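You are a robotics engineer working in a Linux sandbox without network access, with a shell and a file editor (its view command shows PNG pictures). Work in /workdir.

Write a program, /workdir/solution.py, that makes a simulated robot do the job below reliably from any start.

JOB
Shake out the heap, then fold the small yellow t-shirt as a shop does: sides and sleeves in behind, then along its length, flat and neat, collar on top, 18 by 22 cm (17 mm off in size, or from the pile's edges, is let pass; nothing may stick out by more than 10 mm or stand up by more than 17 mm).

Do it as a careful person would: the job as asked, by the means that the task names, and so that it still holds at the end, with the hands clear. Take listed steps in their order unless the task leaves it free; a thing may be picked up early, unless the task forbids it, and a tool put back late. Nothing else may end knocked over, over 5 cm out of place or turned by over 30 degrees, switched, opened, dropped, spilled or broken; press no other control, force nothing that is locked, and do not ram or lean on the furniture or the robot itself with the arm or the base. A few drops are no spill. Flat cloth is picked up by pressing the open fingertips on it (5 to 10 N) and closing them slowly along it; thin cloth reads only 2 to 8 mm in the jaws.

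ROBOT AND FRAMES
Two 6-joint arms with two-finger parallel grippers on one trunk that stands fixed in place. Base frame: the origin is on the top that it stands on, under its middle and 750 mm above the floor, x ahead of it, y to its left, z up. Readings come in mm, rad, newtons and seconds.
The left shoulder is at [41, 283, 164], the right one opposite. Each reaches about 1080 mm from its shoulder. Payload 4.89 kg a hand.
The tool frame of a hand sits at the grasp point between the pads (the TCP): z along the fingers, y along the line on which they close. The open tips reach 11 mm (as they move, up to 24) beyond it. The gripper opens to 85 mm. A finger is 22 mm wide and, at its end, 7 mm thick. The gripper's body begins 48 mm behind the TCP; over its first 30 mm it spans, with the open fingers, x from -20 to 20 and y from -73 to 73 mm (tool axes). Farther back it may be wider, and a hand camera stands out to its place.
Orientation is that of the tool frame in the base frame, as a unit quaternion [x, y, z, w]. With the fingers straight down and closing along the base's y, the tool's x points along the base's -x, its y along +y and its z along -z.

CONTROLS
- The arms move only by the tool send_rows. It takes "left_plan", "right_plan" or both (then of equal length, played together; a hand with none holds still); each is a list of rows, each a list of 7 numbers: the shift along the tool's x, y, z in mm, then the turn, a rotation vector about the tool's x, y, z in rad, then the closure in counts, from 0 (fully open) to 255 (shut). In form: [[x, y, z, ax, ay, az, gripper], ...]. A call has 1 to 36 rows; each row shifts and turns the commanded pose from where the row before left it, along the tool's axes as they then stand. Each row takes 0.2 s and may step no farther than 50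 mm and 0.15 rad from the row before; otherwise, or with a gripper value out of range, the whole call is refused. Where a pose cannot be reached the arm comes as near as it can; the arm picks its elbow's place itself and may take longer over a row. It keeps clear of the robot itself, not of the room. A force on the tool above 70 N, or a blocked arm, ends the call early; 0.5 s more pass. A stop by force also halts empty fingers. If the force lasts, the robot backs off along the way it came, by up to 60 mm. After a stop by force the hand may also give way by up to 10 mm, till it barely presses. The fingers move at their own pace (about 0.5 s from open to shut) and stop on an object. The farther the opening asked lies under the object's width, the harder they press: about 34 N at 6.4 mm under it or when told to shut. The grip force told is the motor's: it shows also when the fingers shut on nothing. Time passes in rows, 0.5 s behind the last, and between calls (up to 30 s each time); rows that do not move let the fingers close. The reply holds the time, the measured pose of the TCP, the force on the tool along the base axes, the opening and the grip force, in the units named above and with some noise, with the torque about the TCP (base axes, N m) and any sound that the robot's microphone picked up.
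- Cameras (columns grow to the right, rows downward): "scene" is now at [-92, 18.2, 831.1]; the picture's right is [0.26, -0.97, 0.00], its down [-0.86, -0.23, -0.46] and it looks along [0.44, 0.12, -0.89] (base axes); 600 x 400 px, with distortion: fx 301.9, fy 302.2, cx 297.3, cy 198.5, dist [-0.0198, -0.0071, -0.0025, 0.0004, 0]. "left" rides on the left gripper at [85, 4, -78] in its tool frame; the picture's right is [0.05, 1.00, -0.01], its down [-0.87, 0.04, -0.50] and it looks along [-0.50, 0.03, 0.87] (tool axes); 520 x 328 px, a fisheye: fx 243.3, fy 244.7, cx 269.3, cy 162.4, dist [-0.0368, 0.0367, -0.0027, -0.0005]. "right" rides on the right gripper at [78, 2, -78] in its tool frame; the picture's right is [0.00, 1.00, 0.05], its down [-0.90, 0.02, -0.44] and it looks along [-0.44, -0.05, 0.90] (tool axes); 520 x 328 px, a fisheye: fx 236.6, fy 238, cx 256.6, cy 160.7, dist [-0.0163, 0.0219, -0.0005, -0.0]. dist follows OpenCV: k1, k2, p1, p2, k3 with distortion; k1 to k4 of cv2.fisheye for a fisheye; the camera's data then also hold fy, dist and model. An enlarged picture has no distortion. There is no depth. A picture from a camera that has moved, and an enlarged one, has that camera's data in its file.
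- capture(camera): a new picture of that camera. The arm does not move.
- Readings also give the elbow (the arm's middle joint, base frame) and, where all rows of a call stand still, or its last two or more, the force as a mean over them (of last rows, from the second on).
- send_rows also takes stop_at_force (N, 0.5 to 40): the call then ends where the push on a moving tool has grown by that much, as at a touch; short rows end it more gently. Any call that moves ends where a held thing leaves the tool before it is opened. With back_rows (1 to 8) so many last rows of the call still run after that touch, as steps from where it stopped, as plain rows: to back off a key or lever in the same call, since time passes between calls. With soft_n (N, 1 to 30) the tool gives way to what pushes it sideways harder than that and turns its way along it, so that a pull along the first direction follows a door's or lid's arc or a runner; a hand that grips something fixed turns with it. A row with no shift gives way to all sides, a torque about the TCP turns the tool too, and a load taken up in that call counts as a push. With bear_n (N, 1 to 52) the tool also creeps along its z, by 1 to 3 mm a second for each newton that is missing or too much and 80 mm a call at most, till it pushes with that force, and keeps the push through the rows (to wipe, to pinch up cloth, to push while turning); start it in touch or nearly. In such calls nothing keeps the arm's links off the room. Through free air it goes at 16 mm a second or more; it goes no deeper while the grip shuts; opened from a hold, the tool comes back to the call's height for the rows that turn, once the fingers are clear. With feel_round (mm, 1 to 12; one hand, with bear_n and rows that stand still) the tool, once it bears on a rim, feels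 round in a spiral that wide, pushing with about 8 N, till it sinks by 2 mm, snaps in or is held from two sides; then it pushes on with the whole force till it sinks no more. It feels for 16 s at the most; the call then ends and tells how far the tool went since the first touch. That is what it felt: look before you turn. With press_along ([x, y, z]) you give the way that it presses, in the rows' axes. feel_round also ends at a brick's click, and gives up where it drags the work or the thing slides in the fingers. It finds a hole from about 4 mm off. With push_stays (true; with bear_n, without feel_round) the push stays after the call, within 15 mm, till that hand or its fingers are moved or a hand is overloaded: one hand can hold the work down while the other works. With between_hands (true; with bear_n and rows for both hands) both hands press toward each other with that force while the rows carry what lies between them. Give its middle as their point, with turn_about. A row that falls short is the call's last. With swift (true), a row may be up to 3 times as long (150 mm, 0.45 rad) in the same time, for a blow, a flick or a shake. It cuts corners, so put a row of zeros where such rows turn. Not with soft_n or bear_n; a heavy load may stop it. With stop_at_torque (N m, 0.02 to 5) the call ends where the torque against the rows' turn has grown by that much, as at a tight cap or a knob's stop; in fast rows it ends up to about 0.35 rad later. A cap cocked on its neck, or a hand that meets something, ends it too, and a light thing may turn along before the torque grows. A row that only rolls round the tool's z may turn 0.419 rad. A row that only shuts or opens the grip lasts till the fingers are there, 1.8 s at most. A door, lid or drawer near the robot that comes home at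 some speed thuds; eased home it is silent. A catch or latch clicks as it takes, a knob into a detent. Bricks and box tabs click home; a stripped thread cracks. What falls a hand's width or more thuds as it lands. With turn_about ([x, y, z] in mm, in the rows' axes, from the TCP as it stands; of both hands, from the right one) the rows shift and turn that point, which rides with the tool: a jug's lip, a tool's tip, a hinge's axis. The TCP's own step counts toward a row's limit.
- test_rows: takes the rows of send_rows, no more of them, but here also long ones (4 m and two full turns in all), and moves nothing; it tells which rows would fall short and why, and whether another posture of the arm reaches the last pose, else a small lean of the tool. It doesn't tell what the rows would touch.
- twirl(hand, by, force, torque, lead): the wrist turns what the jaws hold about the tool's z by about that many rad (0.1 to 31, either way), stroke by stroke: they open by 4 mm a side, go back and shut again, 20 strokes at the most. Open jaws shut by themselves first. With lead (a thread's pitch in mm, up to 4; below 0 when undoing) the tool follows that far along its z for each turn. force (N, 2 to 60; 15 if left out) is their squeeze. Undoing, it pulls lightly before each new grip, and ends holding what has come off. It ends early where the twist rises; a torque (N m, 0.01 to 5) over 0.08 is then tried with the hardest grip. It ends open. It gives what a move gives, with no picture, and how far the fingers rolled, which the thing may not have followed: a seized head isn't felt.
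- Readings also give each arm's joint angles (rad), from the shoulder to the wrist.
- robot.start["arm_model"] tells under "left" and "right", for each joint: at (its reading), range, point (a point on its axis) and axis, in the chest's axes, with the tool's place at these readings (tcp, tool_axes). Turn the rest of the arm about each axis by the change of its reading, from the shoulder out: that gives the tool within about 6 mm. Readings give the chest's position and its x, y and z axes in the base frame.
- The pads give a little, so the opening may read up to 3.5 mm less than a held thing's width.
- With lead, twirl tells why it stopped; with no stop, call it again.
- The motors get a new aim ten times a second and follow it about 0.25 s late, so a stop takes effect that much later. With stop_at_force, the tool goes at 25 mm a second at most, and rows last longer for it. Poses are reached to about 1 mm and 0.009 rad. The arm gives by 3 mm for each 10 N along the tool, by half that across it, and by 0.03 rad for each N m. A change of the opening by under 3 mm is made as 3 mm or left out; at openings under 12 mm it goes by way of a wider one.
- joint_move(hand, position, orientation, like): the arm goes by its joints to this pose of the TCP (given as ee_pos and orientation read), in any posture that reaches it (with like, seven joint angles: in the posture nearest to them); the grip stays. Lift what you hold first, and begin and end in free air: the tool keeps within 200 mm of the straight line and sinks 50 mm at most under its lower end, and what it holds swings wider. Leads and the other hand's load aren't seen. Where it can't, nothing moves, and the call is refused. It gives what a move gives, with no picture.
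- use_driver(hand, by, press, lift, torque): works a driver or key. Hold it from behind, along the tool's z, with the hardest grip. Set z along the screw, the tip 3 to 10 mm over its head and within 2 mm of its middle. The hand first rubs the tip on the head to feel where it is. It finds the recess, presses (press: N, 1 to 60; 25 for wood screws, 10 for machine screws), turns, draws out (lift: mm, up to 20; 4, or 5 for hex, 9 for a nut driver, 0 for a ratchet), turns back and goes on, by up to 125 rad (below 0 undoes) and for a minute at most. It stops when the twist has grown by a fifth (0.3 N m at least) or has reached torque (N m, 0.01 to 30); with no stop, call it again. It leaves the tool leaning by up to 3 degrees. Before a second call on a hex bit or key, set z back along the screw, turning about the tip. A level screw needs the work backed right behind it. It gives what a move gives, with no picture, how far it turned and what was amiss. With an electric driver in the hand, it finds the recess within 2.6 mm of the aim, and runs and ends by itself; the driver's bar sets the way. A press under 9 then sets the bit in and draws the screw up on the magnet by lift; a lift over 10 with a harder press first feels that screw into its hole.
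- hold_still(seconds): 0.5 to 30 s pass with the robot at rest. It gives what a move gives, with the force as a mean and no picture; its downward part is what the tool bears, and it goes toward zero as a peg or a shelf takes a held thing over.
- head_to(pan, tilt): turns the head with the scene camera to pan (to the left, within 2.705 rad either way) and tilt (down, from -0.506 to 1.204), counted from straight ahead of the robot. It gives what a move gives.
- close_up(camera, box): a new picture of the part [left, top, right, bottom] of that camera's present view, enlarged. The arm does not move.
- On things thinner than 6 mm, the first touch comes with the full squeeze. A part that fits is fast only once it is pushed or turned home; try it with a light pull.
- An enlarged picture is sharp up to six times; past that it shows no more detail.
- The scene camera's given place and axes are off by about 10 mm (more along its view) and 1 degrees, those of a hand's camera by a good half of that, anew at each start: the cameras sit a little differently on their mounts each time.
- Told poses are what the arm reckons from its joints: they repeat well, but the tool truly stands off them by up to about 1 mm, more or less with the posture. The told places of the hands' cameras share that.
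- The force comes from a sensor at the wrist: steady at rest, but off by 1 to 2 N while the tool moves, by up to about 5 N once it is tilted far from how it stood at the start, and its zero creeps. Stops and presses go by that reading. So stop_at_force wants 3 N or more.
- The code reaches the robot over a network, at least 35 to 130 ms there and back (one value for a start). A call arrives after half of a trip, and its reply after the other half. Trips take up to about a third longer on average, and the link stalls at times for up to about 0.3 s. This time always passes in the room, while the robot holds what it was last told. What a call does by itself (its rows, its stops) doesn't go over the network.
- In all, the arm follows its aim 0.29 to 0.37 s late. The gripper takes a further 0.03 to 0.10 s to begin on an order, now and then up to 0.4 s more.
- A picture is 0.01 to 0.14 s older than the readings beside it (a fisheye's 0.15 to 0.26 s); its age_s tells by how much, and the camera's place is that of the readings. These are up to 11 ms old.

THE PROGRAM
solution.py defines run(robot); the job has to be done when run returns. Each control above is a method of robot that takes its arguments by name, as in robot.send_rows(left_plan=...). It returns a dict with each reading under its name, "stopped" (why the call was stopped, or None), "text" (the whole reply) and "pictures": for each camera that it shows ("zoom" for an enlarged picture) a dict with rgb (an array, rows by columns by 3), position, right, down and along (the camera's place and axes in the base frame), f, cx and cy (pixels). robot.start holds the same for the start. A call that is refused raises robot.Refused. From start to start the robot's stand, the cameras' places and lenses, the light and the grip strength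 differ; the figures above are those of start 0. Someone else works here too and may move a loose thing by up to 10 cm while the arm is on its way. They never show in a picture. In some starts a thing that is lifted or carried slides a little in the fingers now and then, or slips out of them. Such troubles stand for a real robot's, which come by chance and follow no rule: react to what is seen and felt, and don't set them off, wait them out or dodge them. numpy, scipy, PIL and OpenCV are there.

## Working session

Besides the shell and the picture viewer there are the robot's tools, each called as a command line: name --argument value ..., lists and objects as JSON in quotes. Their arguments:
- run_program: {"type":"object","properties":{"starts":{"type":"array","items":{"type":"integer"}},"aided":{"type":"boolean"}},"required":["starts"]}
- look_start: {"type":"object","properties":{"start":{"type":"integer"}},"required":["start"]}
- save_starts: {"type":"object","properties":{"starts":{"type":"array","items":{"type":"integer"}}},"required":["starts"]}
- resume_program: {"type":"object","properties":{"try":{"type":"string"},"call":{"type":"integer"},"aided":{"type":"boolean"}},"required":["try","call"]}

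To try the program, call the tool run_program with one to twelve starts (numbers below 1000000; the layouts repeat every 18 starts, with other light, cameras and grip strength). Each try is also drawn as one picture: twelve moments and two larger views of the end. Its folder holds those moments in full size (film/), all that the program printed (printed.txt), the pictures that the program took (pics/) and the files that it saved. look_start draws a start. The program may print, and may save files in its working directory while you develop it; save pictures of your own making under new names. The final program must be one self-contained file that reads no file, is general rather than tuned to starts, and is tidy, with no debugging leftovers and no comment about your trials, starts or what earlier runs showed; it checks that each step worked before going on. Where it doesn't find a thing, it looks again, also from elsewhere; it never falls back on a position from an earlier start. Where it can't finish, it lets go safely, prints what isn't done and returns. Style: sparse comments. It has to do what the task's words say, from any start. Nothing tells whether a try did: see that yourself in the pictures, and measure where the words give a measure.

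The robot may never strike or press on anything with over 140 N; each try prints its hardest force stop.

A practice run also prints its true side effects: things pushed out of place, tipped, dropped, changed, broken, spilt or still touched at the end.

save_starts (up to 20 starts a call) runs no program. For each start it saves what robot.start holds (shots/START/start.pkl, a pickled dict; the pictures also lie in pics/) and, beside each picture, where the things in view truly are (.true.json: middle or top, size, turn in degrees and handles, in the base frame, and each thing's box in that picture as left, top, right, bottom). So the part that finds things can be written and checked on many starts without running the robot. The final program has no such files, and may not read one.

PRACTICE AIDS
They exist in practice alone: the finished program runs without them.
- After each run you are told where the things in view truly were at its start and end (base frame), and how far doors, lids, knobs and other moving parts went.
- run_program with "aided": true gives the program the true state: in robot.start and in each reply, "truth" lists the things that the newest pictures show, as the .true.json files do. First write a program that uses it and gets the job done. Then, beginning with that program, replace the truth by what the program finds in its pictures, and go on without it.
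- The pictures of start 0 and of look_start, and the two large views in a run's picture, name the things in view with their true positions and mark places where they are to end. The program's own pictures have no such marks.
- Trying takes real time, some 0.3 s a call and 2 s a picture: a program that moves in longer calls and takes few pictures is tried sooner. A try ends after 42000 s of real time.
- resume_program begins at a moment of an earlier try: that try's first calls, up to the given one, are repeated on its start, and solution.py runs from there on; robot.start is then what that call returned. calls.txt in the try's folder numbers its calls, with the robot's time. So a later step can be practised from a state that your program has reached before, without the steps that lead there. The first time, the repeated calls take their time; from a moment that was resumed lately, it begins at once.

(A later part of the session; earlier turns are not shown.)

View /workdir/m1.png

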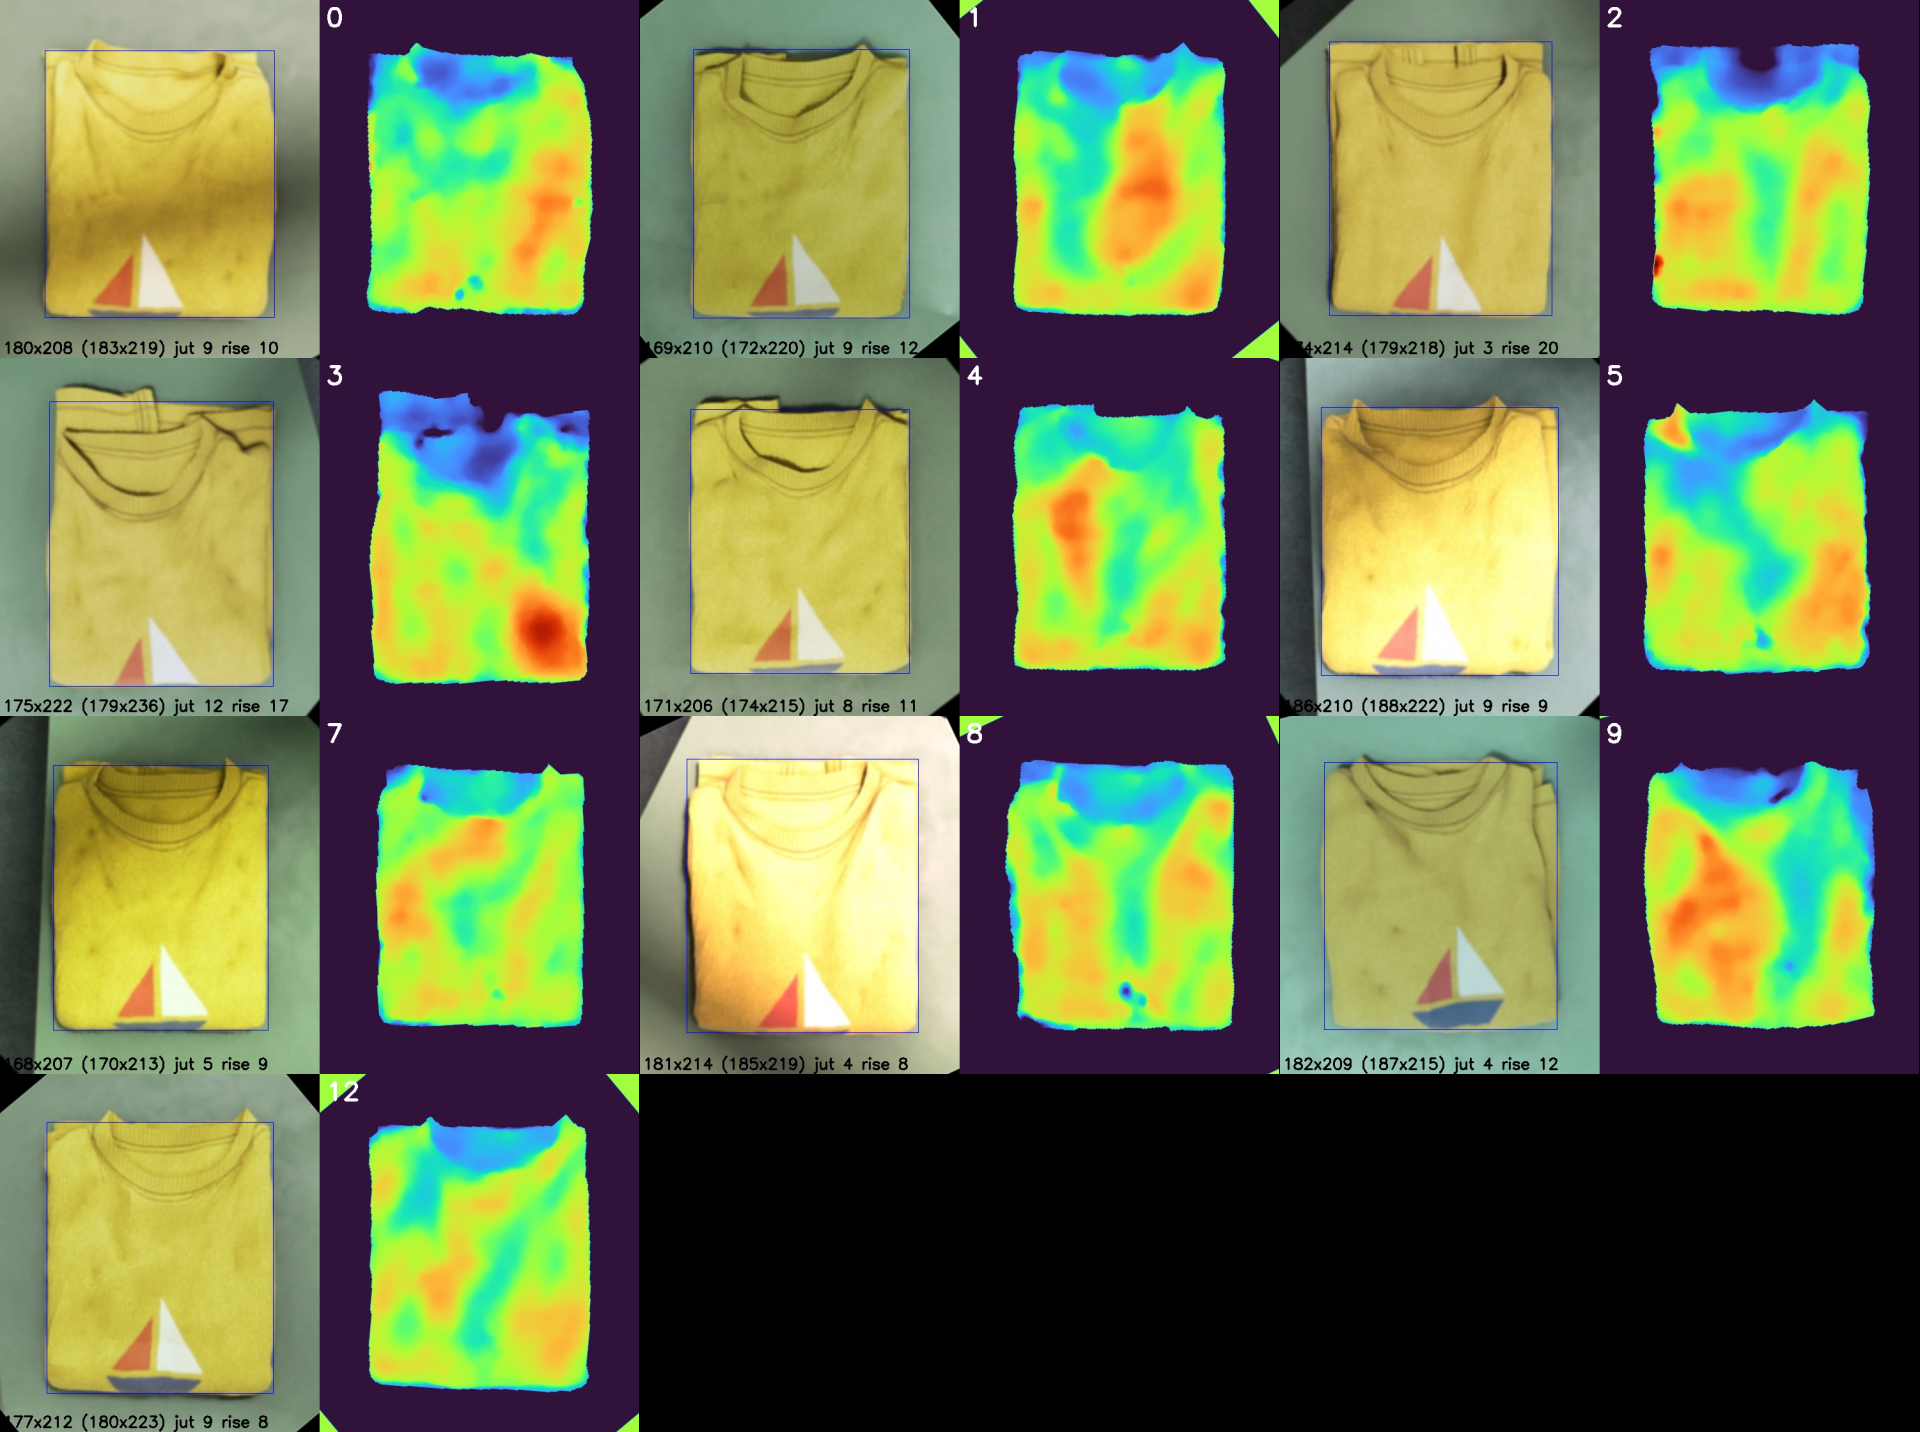

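```bash
cd /workdir; wc -l dev/*.py solution.py; cat dev/build.sh; cat dev/a_core.py
```

```text
   430 dev/a_core.py
   209 dev/b_shirt.py
    46 dev/base.py
   322 dev/c_bench.py
    19 dev/cam.py
   582 dev/d_job.py
    60 dev/dbg.py
    20 dev/draw.py
    17 dev/e1.py
    16 dev/e2.py
    68 dev/e3.py
    40 dev/e4.py
    28 dev/ecommon.py
     5 dev/ed.py
    48 dev/fake.py
    16 dev/hang.py
    40 dev/kin.py
    19 dev/lk.py
    17 dev/mont.py
   316 dev/old_core.py
    16 dev/pk.py
    29 dev/rel.py
    42 dev/rel2.py
    13 dev/rel3.py
     8 dev/rel4.py
    29 dev/sm.py
    24 dev/t1.py
    18 dev/t10.py
    12 dev/t11.py
    33 dev/t12.py
    22 dev/t2.py
    15 dev/t3.py
    20 dev/t4.py
    30 dev/t5.py
    23 dev/t6.py
    24 dev/t7.py
    48 dev/t8.py
    21 dev/t9.py
     8 dev/util.py
     6 dev/var.py
  1629 solution.py
  4388 total
cd /workdir; cat dev/a_core.py dev/b_shirt.py dev/c_bench.py dev/d_job.py dev/draw.py dev/dbg.py dev/var.py > solution.py
"""Shakes a heaped t-shirt out and folds it as a shop does."""
import itertools

import cv2
import numpy as np
from scipy import ndimage
from scipy.optimize import least_squares
from scipy.spatial import cKDTree
from scipy.spatial.transform import Rotation as Rot

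HANDS = ("left", "right")
OTHER = {"left": "right", "right": "left"}
SIDE = {"left": 1.0, "right": -1.0}
ROW_TIME = 0.2
MOST_ROWS = 36
FULL_OPENING = 85.0
TIP = 24.0
UP = np.array([0.0, 0.0, 1.0])


class Setback(Exception):
    """A step did not work; the shirt is put down and looked at again."""


def unit(v):
    v = np.asarray(v, float)
    return v / max(np.linalg.norm(v), 1e-9)


def norm(v):
    return np.linalg.norm(v, axis=-1)


def perp(v):
    return np.array([-v[1], v[0]])


def heading(angle):
    return np.array([np.cos(angle), np.sin(angle)])


def angle_of(v):
    return float(np.arctan2(v[1], v[0]))


def wrap(angle, period=2 * np.pi):
    return (angle + period / 2) % period - period / 2


def at(xy, z):
    return np.array([xy[0], xy[1], z], float)


def spaced(polygon, step):
    """Points at even steps round a closed polygon."""
    ring = np.vstack([polygon, polygon[:1]])
    run = np.r_[0, np.cumsum(norm(np.diff(ring, axis=0)))]
    marks = np.linspace(0, run[-1], max(int(run[-1] / step), 8), endpoint=False)
    return np.stack([np.interp(marks, run, column) for column in ring.T], 1)


# ---------------------------------------------------------------- arms

YAW, LEAN, OPENING, SECONDS = 3, slice(4, 6), 6, 7
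MAST = np.linspace([10.0, 0.0, 0.0], [-40.0, 0.0, 850.0], 18)
MAST_RADII = np.full(len(MAST), 50.0)
CLEARANCE = 15.0


def pose(xy, z, yaw, lean=(0.0, 0.0), opening=0.0, seconds=0.0):
    """Fingertips at (xy, z), closing at right angles to `yaw`.

    `lean` (rad) points the fingers that way from straight down; `seconds` is the least time to get there.
    """
    return np.array([xy[0], xy[1], z, yaw, lean[0], lean[1], opening, seconds], float)


def moved(old, by=(0.0, 0.0), up=0.0, opening=None, seconds=0.0):
    return pose(old[:2] + by, old[2] + up, old[YAW], old[LEAN], old[OPENING] if opening is None else opening, seconds)


def tool_frames(poses):
    """TCP places and turns of an array of poses."""
    swing = Rot.from_rotvec(np.stack([poses[:, 5], -poses[:, 4], np.zeros(len(poses))], 1))
    turns = swing * Rot.from_rotvec(poses[:, YAW, None] * UP) * Rot.from_quat([0, 1, 0, 0])
    return poses[:, :3] - turns.apply(TIP * UP), turns


class Arm:
    """Joint angles and a hull of spheres for the elbow-up posture."""

    UPPER, FORE, ASIDE, WRIST, HAND = 425.0, 392.0, 134.0, 100.0, 242.0
    BEND = (0.35, 2.8)
    HAND_SPHERES = np.array([(0, 0, -265, 46), (0, 0, -210, 44), (0, 0, -160, 42), (0, 0, -110, 42),
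                             (0, 42, -65, 26), (0, -42, -65, 26), (0, 0, -25, 28), (0, 0, 8, 18),
                             (82, 0, -88, 28), (58, 0, -112, 20)], float)

    def __init__(self, hand, model, chest):
        self.side = SIDE[hand]
        self.base = np.array(model["point"][0]) + chest
        self.range = np.array(model["range"])[[0, 1, 3, 6]]
        self.range[2] = self.BEND

    def bearing(self, xy):
        reach = np.asarray(xy)[..., :2] - self.base[:2]
        aside = np.arcsin(np.minimum(self.ASIDE / norm(reach), 1))
        return np.arctan2(reach[..., 1], reach[..., 0]) + self.side * aside

    def posture(self, poses):
        """Gives the least room (rad) to any joint's end, and the spheres' middles and radii."""
        tcp, turns = tool_frames(poses)
        axes = turns.as_matrix()
        wrist = tcp - self.HAND * axes[:, :, 2]
        bearing = self.bearing(wrist)
        out = np.stack([np.cos(bearing), np.sin(bearing), 0 * bearing], 1)
        across = np.cross(UP, out)
        link = np.cross(axes[:, :, 2], across)
        square = norm(link)
        link /= square[:, None]
        knuckle = wrist - self.WRIST * link
        r, h = ((knuckle - self.base) * out).sum(1), knuckle[:, 2] - self.base[2]
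        bend = np.arccos(np.clip((r * r + h * h - self.UPPER ** 2 - self.FORE ** 2) / (2 * self.UPPER * self.FORE), -1, 1))
        lift = np.arctan2(r, h) - np.arctan2(self.FORE * np.sin(bend), self.UPPER + self.FORE * np.cos(bend))
        roll = np.arctan2((np.cross(axes[:, :, 2], link) * axes[:, :, 0]).sum(1), -(link * axes[:, :, 0]).sum(1))
        roll = poses[:, YAW] - bearing + wrap(roll - poses[:, YAW] + bearing)
        angles = np.stack([bearing, lift, bend, roll], 1)
        room = min((angles - self.range[:, 0]).min(), (self.range[:, 1] - angles).min(),
                   square.min() - 0.4, (r.min() - 60) / 300)

        inward = -self.side * across
        shoulder = self.base + self.ASIDE * inward
        elbow = shoulder + self.UPPER * (np.sin(lift)[:, None] * out + np.cos(lift)[:, None] * UP)
        links = [(self.base + 0 * inward, shoulder + 15 * inward, 3, 62), (shoulder, elbow, 8, 54),
                 (elbow + 15 * inward, elbow - self.ASIDE * inward, 3, 62),
                 (elbow - self.ASIDE * inward, knuckle - self.ASIDE * inward, 8, 48),
                 (knuckle - self.ASIDE * inward, knuckle, 3, 48), (knuckle - 20 * link, wrist, 3, 46)]
        middles = [a + s * (b - a) for a, b, count, _ in links for s in np.linspace(0, 1, count)]
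        middles += [tcp + axes @ sphere[:3] for sphere in self.HAND_SPHERES]
        radii = [radius for _, _, count, radius in links for _ in range(count)] + list(self.HAND_SPHERES[:, 3])
        return room, np.stack(middles, 1), np.array(radii)


def gap(middles_a, radii_a, middles_b, radii_b):
    squares = ((middles_a ** 2).sum(-1)[:, :, None] + (middles_b ** 2).sum(-1)[:, None]
               - 2 * middles_a @ middles_b.transpose(0, 2, 1))
    return (np.sqrt(np.maximum(squares.min(0), 0)) - radii_a[:, None] - radii_b).min() - CLEARANCE


class Rig:
    """Moves the hands along ways: for each hand, an equally long list of poses."""

    def __init__(self, robot):
        self.robot = robot
        self.reading = robot.start
        chest = np.array(robot.start["chest position"])
        self.arm = {h: Arm(h, robot.start["arm_model"][h], chest) for h in HANDS}
        self.pose = {h: self.measured(h) for h in HANDS}

    def measured(self, hand):
        turn = Rot.from_quat(self.reading[hand + "_orientation"])
        along = turn.apply(UP)
        tip = self.reading[hand + "_ee_pos"] + TIP * along
        lean = unit(along[:2]) * np.arccos(np.clip(-along[2], -1, 1))
        yaw = angle_of((Rot.from_rotvec([-lean[1], lean[0], 0]) * turn).apply([-1, 0, 0]))
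        joints = self.reading[hand + "_joint angles"]
        wound = SIDE[hand] * (joints[6] - joints[0])
        return pose(tip, tip[2], wound + wrap(yaw - wound), lean, min(self.width(hand), FULL_OPENING))

    def force(self, hand):
        return np.array(self.reading[hand + "_ft_force"], float)

    def width(self, hand):
        return self.reading[hand + "_width"]

    def hull(self, hand, keys):
        """The room that one arm has on its way through these poses, and its spheres on that way."""
        steps = np.linspace(0, len(keys) - 1, 3 * len(keys) - 2)[1:]
        poses = np.stack([np.interp(steps, np.arange(len(keys)), column) for column in np.transpose(keys)], 1)
        joint_room, middles, radii = self.arm[hand].posture(poses)
        n = len(Arm.HAND_SPHERES)
        room = 300 * (joint_room - 0.05)
        if room > 0:
            room = min(room, gap(middles, radii, MAST[None], MAST_RADII),
                       gap(middles[:, -n:], radii[-n:], middles[:, :11], radii[:11]))
        return room, middles, radii

    def room(self, ways, start=None):
        """How far (about mm) the ways keep from joint ends and from the robot itself; under 0 they can't be gone."""
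        start = {**self.pose, **(start or {})}
        count = len(next(iter(ways.values())))
        spheres, least = [], np.inf
        for h in HANDS:
            room, *hull = self.hull(h, [start[h], *ways.get(h, [start[h]] * count)])
            if room < 0:
                return room
            spheres, least = spheres + hull, min(least, room)
        return min(least, gap(*spheres))

    def rows(self, hand, poses):
        poses = np.array([self.pose[hand], *poses])
        tcp, turns = tool_frames(poses)
        back = turns[:-1].inv()
        closure = np.clip(np.round(255 * (1 - poses[1:, OPENING] / FULL_OPENING)), 0, 255)
        return np.column_stack([back.apply(np.diff(tcp, axis=0)), (back * turns[1:]).as_rotvec(), closure]).tolist()

    def play(self, paths, **options):
        """Sends one pose a row; tells why the call was stopped, if it was."""
        for first in range(0, len(next(iter(paths.values()))), MOST_ROWS):
            part = {h: path[first:first + MOST_ROWS] for h, path in paths.items()}
            self.reading = self.robot.send_rows(**{h + "_plan": self.rows(h, p) for h, p in part.items()}, **options)
            stopped = self.reading["stopped"]
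            for h, poses in part.items():
                aim, got = moved(poses[-1]), self.measured(h)
                astray = norm(got[:3] - aim[:3]) > 12 or abs(wrap(got[YAW] - aim[YAW])) > 0.1
                if astray and "bear_n" not in options:
                    stopped = stopped or f"the {h} hand fell short of its aim"
                self.pose[h] = aim
            if stopped or "bear_n" in options:
                for h in part:
                    self.pose[h] = moved(self.measured(h), opening=self.pose[h][OPENING])
            if stopped:
                return stopped
        return None

    def go(self, ways, speed=240.0, spin=1.8, ramp=0.3, **options):
        """Spreads the ways over rows, easing in and out."""
        keys = {h: np.array([self.pose[h], *way]) for h, way in ways.items()}
        spans = 1e-3
        for k in keys.values():
            d = np.diff(k, axis=0)
            for seconds in (norm(d[:, :3]) / speed, norm(d[:, 3:6]) / spin, k[1:, SECONDS]):
                spans = np.maximum(spans, seconds)
        marks = np.r_[0, np.cumsum(spans)]
        count = int(np.ceil((marks[-1] + min(ramp, marks[-1])) / ROW_TIME - 1e-6))
        middle = (np.arange(count) + 0.5) * ROW_TIME
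        pace = np.minimum(1, np.minimum(middle, middle[::-1]) / max(ramp, 1e-3))
        times = np.cumsum(pace) / pace.sum() * marks[-1]
        paths = {h: np.stack([np.interp(times, marks, column) for column in k.T], 1) for h, k in keys.items()}
        rows = np.vstack([self.rows(h, path) for h, path in paths.items()])
        if norm(rows[:, :3]).max() > 49.5 or norm(rows[:, 3:6]).max() > 0.148:
            options["swift"] = True
        stopped = self.play(paths, **options)
        if stopped and not ("stop_at_force" in options and "force" in stopped):
            raise Setback(stopped)
        return stopped


# ---------------------------------------------------------------- pictures

def project(pic, points):
    d = np.asarray(points, float) - pic["position"]
    depth = np.maximum(d @ pic["along"], 1e-6)
    a, b = d @ pic["right"] / depth, d @ pic["down"] / depth
    k = pic.get("dist")
    if k is not None and pic.get("model") == "fisheye":
        r = np.hypot(a, b) + 1e-12
        t = np.arctan(r)
        gain = t * (1 + k[0] * t ** 2 + k[1] * t ** 4 + k[2] * t ** 6 + k[3] * t ** 8) / r
        a, b = a * gain, b * gain
    elif k is not None:
        r2 = np.minimum(a * a + b * b, 3.0)
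        gain = 1 + k[0] * r2 + k[1] * r2 ** 2 + k[4] * r2 ** 3
        a, b = (a * gain + 2 * k[2] * a * b + k[3] * (r2 + 2 * a * a),
                b * gain + k[2] * (r2 + 2 * b * b) + 2 * k[3] * a * b)
    return np.stack([pic["f"] * a + pic["cx"], pic.get("fy", pic["f"]) * b + pic["cy"]], -1)


def box_round(pic, points, margin):
    uv = project(pic, points).reshape(-1, 2)
    height, width = pic["rgb"].shape[:2]
    low = np.clip(uv.min(0) - margin, 0, (width - 20, height - 20))
    high = np.clip(uv.max(0) + margin, low + 20, (width, height))
    return [int(v) for v in (*low, *high)]


class Grid:
    """A map of the table seen from above: x grows upward, y to the left."""

    def __init__(self, cell, x=(-250.0, 900.0), y=(-700.0, 700.0)):
        self.cell = cell
        self.corner = np.array([x[1], y[1]])
        self.xy = np.stack(np.meshgrid(np.arange(x[1], x[0], -cell), np.arange(y[1], y[0], -cell),
                                       indexing="ij"), -1)
        self.shape = self.xy.shape[:2]

    def pixel(self, xy):
        return ((self.corner - np.asarray(xy)[..., :2]) / self.cell)[..., ::-1]

    def place(self, pixels):
        return self.corner - np.asarray(pixels, float)[..., ::-1] * self.cell

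    def view(self, pic, z):
        uv = project(pic, np.dstack([self.xy, np.full(self.shape, z)])).astype(np.float32)
        return cv2.remap(np.ascontiguousarray(pic["rgb"]), uv[..., 0], uv[..., 1], cv2.INTER_LINEAR)

    def sample(self, field, xy):
        uv = self.pixel(xy)
        flat = uv.reshape(-1, 2)
        return ndimage.map_coordinates(field, [flat[:, 1], flat[:, 0]], order=1, mode="nearest").reshape(uv.shape[:-1])

    def fill(self, polygon):
        mask = np.zeros(self.shape, np.uint8)
        cv2.fillPoly(mask, [np.round(self.pixel(polygon) * 16).astype(np.int32)], 1, shift=4)
        return mask > 0

    def depth(self, mask):
        """Distance to the mask's edge in mm, negative outside."""
        inside = cv2.distanceTransform(mask.astype(np.uint8), cv2.DIST_L2, 5)
        outside = cv2.distanceTransform((~mask).astype(np.uint8), cv2.DIST_L2, 5)
        return np.where(mask, inside - 0.5, 0.5 - outside) * self.cell

    def outline(self, mask):
        contours, _ = cv2.findContours(mask.astype(np.uint8), cv2.RETR_EXTERNAL, cv2.CHAIN_APPROX_NONE)
        return self.place(max(contours, key=cv2.contourArea)[:, 0])


def channels(rgb, blur):
    return cv2.split(cv2.GaussianBlur(rgb.astype(np.float32), (0, 0), blur) + 6)


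def yellowness(rgb, blur=0.7):
    r, _, b = (c + 60 * np.clip((c - 206) / 55, 0, 1) ** 3 for c in channels(rgb, blur))  # undoes the glare
    return (r - b) / (r + b)


def greenness(rgb, blur=1.5):
    r, g, b = channels(rgb, blur)
    return (2 * g - r - b) / (2 * g + r + b)


def disc(radius):
    return cv2.getStructuringElement(cv2.MORPH_ELLIPSE, (2 * int(radius) + 1,) * 2)


def opened(mask, radius):
    return cv2.morphologyEx(mask.astype(np.uint8), cv2.MORPH_OPEN, disc(radius)) > 0


def closed(mask, radius):
    return cv2.morphologyEx(mask.astype(np.uint8), cv2.MORPH_CLOSE, disc(radius)) > 0


def main_blob(mask, within):
    """The connected part of the mask that covers most of `within`."""
    labels, count = ndimage.label(mask)
    sizes = np.bincount(labels[within], minlength=count + 1)
    sizes[0] = 0
    return (labels == sizes.argmax()) & (sizes.max() > 0)


def find_table(pic, z):
    """The table top as a convex polygon, and its yellowness."""
    grid = Grid(4.0)
    rgb = grid.view(pic, z)
    green, yellow, seen = greenness(rgb), yellowness(rgb), rgb.any(2)
    reach = norm(grid.xy)
    near = seen & (reach > 90) & (reach < 260)
    tone = np.median(yellow[near])
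    cloth = yellow > tone + 0.16
    level = np.median(green[near & ~cloth])
    floor = np.percentile(green[seen & ~cloth & (grid.xy[..., 0] > 300)], 20)
    top = (green > floor + 0.55 * (level - floor)) & seen & (yellow > tone - 0.1)
    top = main_blob(opened(closed(opened(top | cloth, 2), 2), 9), near)
    return cv2.convexHull(grid.outline(top).astype(np.float32))[:, 0].astype(float), tone


def local_mean(values, mask, sigma):
    weight = cv2.GaussianBlur(mask.astype(np.float32), (0, 0), sigma)
    total = cv2.GaussianBlur((values * mask).astype(np.float32), (0, 0), sigma)
    return (total + 1e-3 * values[mask].mean()) / (weight + 1e-3)


def find_cloth(rgb, tone, within):
    """The yellow thing that covers most of `within`, its edge set halfway between cloth and table."""
    yellow = yellowness(rgb)
    r, g, b = channels(rgb, 0.5)
    least = tone + np.interp(r, (232, 250), (0.16, 0.1))
    rough = main_blob(closed(opened((yellow > least) & (r > 30), 1), 2), within)
    core = cv2.erode(rough.astype(np.uint8), disc(2)) > 0
    if core.sum() < 50:
        return np.zeros_like(rough)
    near = cv2.dilate(rough.astype(np.uint8), disc(3)) > 0
    bare = ~near & (np.abs(yellow - tone) < 0.16) & rgb.any(2)
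    excess = r - b * local_mean(r / b, bare, 6)
    fine = core | (near & (excess > 0.5 * local_mean(excess, core, 3)))
    cloth = ndimage.binary_fill_holes(main_blob(opened(fine, 1), core))
    bays = opened(ndimage.binary_fill_holes(closed(cloth, 22)) & ~cloth & within, 2)
    blue = opened(bays & (b > 1.05 * g), 1)
    return ndimage.binary_fill_holes(closed(cloth | main_blob(bays, blue), 3)) if blue.sum() > 20 else cloth


def find_print(rgb, cloth, least):
    """The pixels of the chest print: a patch within the cloth that is not yellow."""
    inner = cv2.erode(cloth.astype(np.uint8), disc(2)) > 0
    if not inner.any():
        return inner
    r, g, b = channels(rgb, 0.7)
    blue, red = np.log(b / g), np.log(r / g)
    blue, red = blue - np.median(blue[inner]), red - np.median(red[inner])
    patch = opened(inner & ((blue > 0.55) | ((red > 0.3) & (blue > 0.2))), 1)
    patch = main_blob(closed(patch, 4), inner)
    coloured = patch & (((red > 0.3) & (blue > 0.2)) | (b > 1.05 * g))
    return patch & (coloured.sum() >= least)


def fingertip_offset(pic, tcp, turn):
    """By how many pixels the shut fingertips show off the place where they should."""
    def block(x, y, z):
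        corners = [(i * x, j * y, k) for i in (-1, 1) for j in (-1, 1) for k in z]
        return cv2.convexHull(np.round((project(pic, tcp + turn.apply(corners)) - tip + half) * 16).astype(np.int32))

    tip = project(pic, tcp + turn.apply(TIP * UP))
    scale = pic["f"] / norm(tcp - pic["position"])
    half = int(32 * scale)
    pads, backs = np.zeros((2, 2 * half + 1, 2 * half + 1), np.uint8)
    cv2.fillConvexPoly(pads, block(11, 6.5, (-14, TIP)), 1, shift=4)
    cv2.fillConvexPoly(backs, block(7.5, 13, (-40, 19.5)), 1, shift=4)
    shape = pads | backs
    rim = cv2.dilate(shape, disc(6 * scale)) - shape
    pattern = (shape / shape.sum() - rim / rim.sum()).astype(np.float32)
    green = greenness(pic["rgb"], 0.8)
    r, g, b = channels(pic["rgb"], 0.8)
    v, u = np.indices(green.shape)
    around = np.hypot(u - tip[0], v - tip[1]) < 70 * scale
    table = np.percentile(green[around], 70)
    steel = np.percentile(green[around], 8)
    grey = np.clip((table - green) / (table - steel), 0, 1).astype(np.float32)
    match = np.where(around, cv2.filter2D(grey, -1, pattern), -1)
    row, column = np.unravel_index(match.argmax(), match.shape)
    return np.array([column, row]) - tip, match.max()
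```

```bash
cd /workdir; cat dev/c_bench.py
```

```text
# ---------------------------------------------------------------- the work place

HEAD_TILT = 1.0
TRAVEL = 380.0
PRESS = 6.0
HELD = 1.2
PAT_HEIGHT = 8.0


class Grip:
    """A pinch that ends at `spot`; the open fingers stand `offset` from it, tilted about their closing line."""

    def __init__(self, spot, yaw, opening=40.0, offset=None, lean=(0.0, 0.0), tilt=0.0):
        self.spot, self.yaw, self.opening, self.lean, self.tilt = np.asarray(spot, float), yaw, opening, lean, tilt
        self.offset = 5 * heading(yaw) if offset is None else offset

    @classmethod
    def at_edge(cls, edge, outward, bite, slant=0.0):
        """The inner finger stays put `bite` within the edge while the outer one sweeps the edge up to it."""
        opening = bite + 9
        return cls(edge - bite * outward, angle_of(perp(outward)), opening, outward * (opening / 2 - 2), -slant * outward)

    def facing(self, yaw, tilt):
        return Grip(self.spot, yaw, self.opening, self.offset, self.lean, tilt)

    def shut(self, z):
        return pose(self.spot, z + 11 * abs(np.sin(self.tilt)), self.yaw, self.lean + self.tilt * heading(self.yaw))

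    def way(self, table):
        low = 1.5 + norm(self.lean) * self.opening / 2
        return [moved(self.shut(table), self.offset, up, self.opening, seconds) for up, seconds in ((120, 0), (20, 0), (low, 0.3))]


def retreat(now, opening=28.0):
    """Opens, draws back along the fingers and rises."""
    back, up = -unit(now[LEAN]) * np.sin(norm(now[LEAN])), np.cos(norm(now[LEAN]))
    loose = moved(now, 3 * back, 4 + abs(back @ perp(heading(now[YAW]))) * opening / 2, opening, 0.3)
    clear = moved(loose, 45 * back, 45 * up, seconds=0.3)
    return [loose, moved(loose, 4 * back, 4 * up, seconds=0.3), clear, moved(clear, up=70)]


def with_retreat(ways):
    return {h: way + retreat(way[-1])[2:] for h, way in ways.items()}


def either_way(grips):
    """The ways to deal the grips out to the hands."""
    return [dict(zip(hands, grips)) for hands in (HANDS, HANDS[::-1])]


class Bench:
    """The table, the camera over it, and the basic things that the hands do there."""

    def __init__(self, robot):
        self.robot = robot
        self.rig = Rig(robot)
        self.grid = Grid(2.0, (-120.0, 860.0), (-600.0, 600.0))
        self.correction = np.zeros(6)
        self.z = 0.0
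        self.last_alarm = np.zeros(2)
        self.camera = self.tone = self.top = self.brink = self.clear = self.free = None
        self.rest = {h: pose((410, SIDE[h] * 190), 340, -SIDE[h] * 0.8, opening=36) for h in HANDS}
        self.aside = {h: pose((420, SIDE[h] * 430), 340, -SIDE[h] * 0.8, opening=36) for h in HANDS}

    def corrected(self, pic, correction=None):
        correction = self.correction if correction is None else correction
        turn = Rot.from_rotvec(correction[:3])
        axes = {name: turn.apply(pic[name]) for name in ("right", "down", "along")}
        return {**pic, **axes, "position": pic["position"] + correction[3:]}

    def overview(self):
        self.camera = self.corrected(self.robot.capture(camera="scene")["pictures"]["scene"])
        return self.camera

    def enlarged(self, points, margin):
        reply = self.robot.close_up(camera="scene", box=box_round(self.camera, points, margin))
        note_truth(reply)  #D
        return self.corrected(reply["pictures"]["zoom"])

    def map_table(self, pic):
        polygon, self.tone = find_table(pic, self.z)
        self.top = self.grid.fill(polygon)
        self.brink = self.grid.depth(self.top)
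        xy = self.grid.xy
        clear = norm(xy) > 60
        free = self.top & ~((xy[..., 0] < 90) & (np.abs(xy[..., 1]) < 35))
        for h, arm in self.rig.arm.items():
            clear &= np.abs(xy - arm.base[:2]).max(-1) > 100
            _, middles, radii = arm.posture(self.rest[h][None])
            for middle, radius in zip(middles[0], radii):
                gain = (pic["position"][2] - self.z) / max(pic["position"][2] - middle[2], 1)
                if gain < 2:
                    shadow = pic["position"] + gain * (middle - pic["position"])
                    free &= norm(xy - shadow[:2]) > gain * radius
        self.clear, self.free = self.grid.depth(clear), self.grid.depth(free & clear)

    def on_table(self, spot):
        return self.grid.sample(self.brink, spot) > 12

    def survey(self):
        """Finds the table, its height by touch, and the camera's true place from the fingertips."""
        self.robot.head_to(pan=0.0, tilt=HEAD_TILT)
        self.rig.go({h: [moved(self.rest[h], opening=0)] for h in HANDS}, TRAVEL)
        first = self.overview()
        self.map_table(first)
        marks, heights, tried = [], [], []
        for _ in range(3):
            for lift, wish in ((140, (170, 150)), (45, (500, 260))):
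                marks += self.show_fingertips(lift, wish, tried)
            heights += self.touch_table()
            self.park(opening=0)
            lowest = sorted(heights)[:2]
            if len(marks) >= 3 and len(lowest) == 2 and lowest[1] - lowest[0] < 2.5:
                break
        if not heights:
            raise Setback("the table's top was not felt")
        self.z = float(np.mean([z for z in heights if z < min(heights) + 2.5]))

        def errors(c, used):
            seen = [(project(self.corrected(pic, c), tip) - pixel) * norm(tip - pic["position"]) / pic["f"]
                    for pic, tip, pixel in used]
            return np.concatenate([c[:3] / 0.02, c[3:] / 12, *seen])

        subsets = [used for count in range(max(len(marks) - 2, 0), len(marks) + 1)
                   for used in itertools.combinations(marks, count)]
        fits = [least_squares(errors, np.zeros(6), x_scale=[0.01] * 3 + [10] * 3, args=(used,)) for used in subsets]
        self.correction = min(fits, key=lambda fit: fit.cost - 5 * len(fit.fun)).x
        log("survey", heights, np.round(self.correction, 4).tolist(), errors(self.correction, marks)[6:])  #D
        self.map_table(self.corrected(first))

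    def show_fingertips(self, lift, wish, tried):
        pic = self.overview()
        cloth = find_cloth(self.grid.view(pic, self.z), self.tone, self.top)
        clear = np.minimum(self.free, -self.grid.depth(cloth) - (70 if lift < 100 else 0))
        eye = pic["position"]
        backs = self.grid.xy[::10, ::10][clear[::10, ::10] > 40]
        spots = backs + (eye[:2] - backs) * lift / eye[2]
        ways = {}
        for h in HANDS:
            for spot in spots[np.argsort(norm(spots - np.multiply(wish, (1, SIDE[h]))))][:200]:
                toward = unit(eye[:2] - spot)
                shown = pose(spot, lift, angle_of(-toward), 0.45 * toward)
                way = [moved(shown, up=160 - lift), shown]
                if all(norm(spot - old) > 30 for old in tried) and self.rig.room({**ways, h: way}) > 10:
                    ways[h] = way
                    tried.append(spot)
                    break
        if ways:
            self.rig.go(ways, TRAVEL)
        marks = []
        for h in ways:
            tcp = np.array(self.rig.reading[h + "_ee_pos"])
            turn = Rot.from_quat(self.rig.reading[h + "_orientation"])
            tip = tcp + turn.apply(TIP * UP)
            zoom = self.enlarged(tip, 34)
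            offset, match = fingertip_offset(zoom, tcp, turn)
            log("tip", h, tip, offset, match)  #D
            if match > 0.52:
                marks.append((zoom, tip, project(zoom, tip) + offset))
        return marks

    def touch_table(self):
        rig, heights = self.rig, []
        for h in HANDS:
            if rig.pose[h][2] < 100:
                rig.go({h: [pose(rig.pose[h], 20, rig.pose[h][YAW])]})
                if rig.go({h: [moved(rig.pose[h], up=-45)]}, 12, ramp=0, stop_at_force=4) and rig.pose[h][2] < 15:
                    heights.append(float(rig.pose[h][2]))
        return heights

    def park(self, first=None, opening=36.0):
        """Brings the hands, after the ways `first`, to where they hide nothing."""
        rig = self.rig
        if first is None:
            if all(norm(rig.pose[h][:3] - self.rest[h][:3]) < 5 for h in HANDS):
                return
            first = {h: [moved(p, up=max(self.z + 130 - p[2], 0))] for h, p in rig.pose.items()}
        start = {h: first[h][-1] for h in HANDS}
        rest = {h: moved(self.rest[h], opening=opening) for h in HANDS}
        options = [{h: [rest[h]] for h in HANDS}]
        options += [{h: [self.aside[h]] * 2 + [rest[h]], OTHER[h]: [start[OTHER[h]]] + [rest[OTHER[h]]] * 2} for h in HANDS]
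        options += [{h: [moved(start[h], (ahead, SIDE[h] * 90), 90), rest[h]] for h in HANDS} for ahead in (0, 90)]
        ways = max(options, key=lambda ways: min(rig.room(ways, start), 3))
        if rig.room(ways, start) < 3: log("PARK ROOM", rig.room(ways, start))  #D
        rig.go({h: first[h] + ways[h] for h in HANDS}, TRAVEL)

    def look(self, thickness=3.0):
        """Parks the hands and finds the shirt; if it isn't seen, looks again with the arms swung aside."""
        self.park()
        for _ in range(2):
            rough = find_cloth(self.grid.view(self.overview(), self.z), self.tone, self.top)
            if rough.sum() * self.grid.cell ** 2 > 6000:
                ring = self.grid.outline(rough)
                pic = self.enlarged(np.column_stack([ring, np.full(len(ring), self.z)]), 10)
                rgb = self.grid.view(pic, self.z + thickness)
                mask = find_cloth(rgb, self.tone, self.top)
                if mask.sum() > 0.8 * rough.sum():
                    keep(self, pic)  #D
                    return Sight(self.grid, rgb, mask)
            self.rig.go({h: [self.aside[h]] for h in HANDS}, TRAVEL)
        raise Setback("the shirt is not in sight")

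    def with_idle(self, ways):
        """Sends a hand that has no way of its own aside."""
        count = len(next(iter(ways.values())))
        return {h: ways.get(h, [self.aside[h]] * count) for h in HANDS}

    def share_out(self, deals, then, tilts=(0.0,)):
        """Picks a deal and gives each grip a turn and a tilt, so that the way `then(hand, grips)` can follow."""
        rig, best = self.rig, (0.0, None, None)
        for given in deals:
            hands, choices = list(given), []
            for h, grip in given.items():
                bearing = rig.arm[h].bearing(grip.spot)
                twist = wrap(grip.yaw - bearing, np.pi)
                choices.append([])
                for turn, tilt in itertools.product((twist, twist - np.copysign(np.pi, twist)), tilts):
                    g = grip.facing(bearing + turn, tilt)
                    after = then(h, {**given, h: g})
                    keys = [self.rest[h]] + g.way(self.z)[::2] + after
                    room, *spheres = rig.hull(h, keys + retreat(keys[-1])[2:] * bool(keys[-1][2] < 100))
                    effort = 0.03 * abs(g.yaw - self.rest[h][YAW]) + norm(g.spot - self.rest[h][:2]) / 10000 + tilt ** 2
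                    if room > 0:
                        choices[-1].append((room, effort + 0.3 * abs(tilt), spheres, g, after))
                if not choices[-1]:
                    break
            for chosen in itertools.product(*choices):
                rooms, efforts, hulls, held, ways = zip(*chosen)
                if 2 + min(*rooms, 20) / 20 - sum(efforts) <= best[0]:
                    continue
                idle = OTHER[hands[0]]
                other = hulls[1] if len(hulls) == 2 else rig.arm[idle].posture(self.aside[idle][None])[1:]
                room = min(*rooms, gap(*hulls[0], *other))
                ease = 2 + min(room, 20) / 20 - sum(efforts)
                if room > 0 and ease > best[0]:
                    best = (ease, dict(zip(hands, held)), dict(zip(hands, ways)))
        return best

    def check_unmoved(self, sight):
        rgb = self.grid.view(self.overview(), self.z + 3)
        bright = rgb[..., 0] > 0.6 * np.median(sight.rgb[sight.mask, 0])
        yellow = opened((yellowness(rgb) > self.tone + 0.2) & bright & self.top, 2)
        astray = (yellow & (sight.depth < -8) & (sight.depth > -130)).sum() * self.grid.cell ** 2
        log("astray", astray)  #D
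        if astray > 600 and norm(sight.middle - self.last_alarm) > 5:
            self.last_alarm = sight.middle
            raise Setback("the shirt has been moved")

    def pinch(self, held, sight, by_touch=False, layers=0.0, press=PRESS):
        rig = self.rig
        rig.go(self.with_idle({h: g.way(self.z)[:1] for h, g in held.items()}), TRAVEL)
        self.check_unmoved(sight)
        if by_touch:
            rig.go({h: [moved(g.way(self.z)[1], up=15)] for h, g in held.items()}, TRAVEL)
            rig.go({h: g.way(self.z)[2:] for h, g in held.items()}, 25, ramp=0, stop_at_force=PRESS)
        else:
            rig.go({h: g.way(self.z + layers)[1:] for h, g in held.items()}, TRAVEL)
        status("down")  #D
        shut = [0, 0, 0, 0.2, 0.4, 0.6, 0.8, 1]
        stopped = rig.play({h: [moved(rig.pose[h], -s * g.offset, opening=(1 - s) * g.opening) for s in shut]
                            for h, g in held.items()}, bear_n=press)
        status("pinched")  #D
        if stopped:
            raise Setback(stopped)
        self.check_hold(held)

    def check_hold(self, hands):
        for h in hands:
            if self.rig.width(h) < HELD:
                raise Setback(f"the {h} hand holds no cloth")

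    def let_go(self, hands, opening=28.0):
        now = self.rig.pose
        self.park({h: retreat(now[h], opening) if h in hands else [now[h]] * 4 for h in HANDS})

    def pat(self, spots, yaw, opening):
        """Presses the fingertips down on each spot."""
        def way(hand, held):
            return [pose(spot, self.z + up, held[hand].yaw, held[hand].shut(0)[LEAN], opening, 0.25)
                    for spot in spots for up in (55, PAT_HEIGHT, PAT_HEIGHT, 55)]

        _, held, ways = self.share_out(either_way([Grip(spots[0], yaw)]), way, (0.0, 0.2, -0.2))
        if not held:
            raise Setback("the shirt is out of reach")
        self.rig.go(self.with_idle({h: [moved(way[0], up=50)] for h, way in ways.items()}), TRAVEL)
        self.rig.go(ways)
        self.park()

    def look_down(self, middle, radius):
        """Three pictures by a hand's camera, taken side by side over `middle`."""
        rig, options = self.rig, []
        for h, twist in itertools.product(HANDS, np.radians(np.arange(-165, 180, 15))):
            yaw = rig.arm[h].bearing(middle) + twist
            way = [pose(middle + 53 * heading(yaw) + aside * perp(heading(yaw)), self.z + 310, yaw, -0.26 * heading(yaw), FULL_OPENING)
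                   for aside in (-70, 0, 70)]
            if rig.room(self.with_idle({h: way})) > 10:
                options.append((abs(yaw - self.rest[h][YAW]) + norm(way[1][:2] - self.rest[h][:2]) / 300, h, way))
        if not options:
            raise Setback("no hand can look down on the shirt")
        _, h, way = min(options, key=lambda option: option[0])
        circle = np.array([at(middle + radius * heading(angle), self.z) for angle in np.linspace(0, 2 * np.pi, 32)])
        wide, pictures = None, []
        for stop in way:
            rig.go(self.with_idle({h: [stop, moved(stop, seconds=0.3)]}), TRAVEL)
            wide = wide or self.robot.capture(camera=h)["pictures"][h]
            box = box_round(wide, circle - (stop - way[0])[:3], 0)
            pictures.append(self.robot.close_up(camera=h, box=box)["pictures"]["zoom"])
        self.park()
        keep_relief(self, pictures, middle)  #D
        return pictures

    def put_down(self):
        """Lowers whatever is still held onto the table and lets go."""
        rig = self.rig
        holding = [h for h in HANDS if rig.pose[h][OPENING] < 1 and rig.width(h) >= HELD]
        try:
            if holding:
                rig.go({h: [moved(rig.pose[h], up=min(self.z + 90 - rig.pose[h][2], 1))] for h in holding})
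        finally:
            self.let_go(HANDS, 50.0)
```

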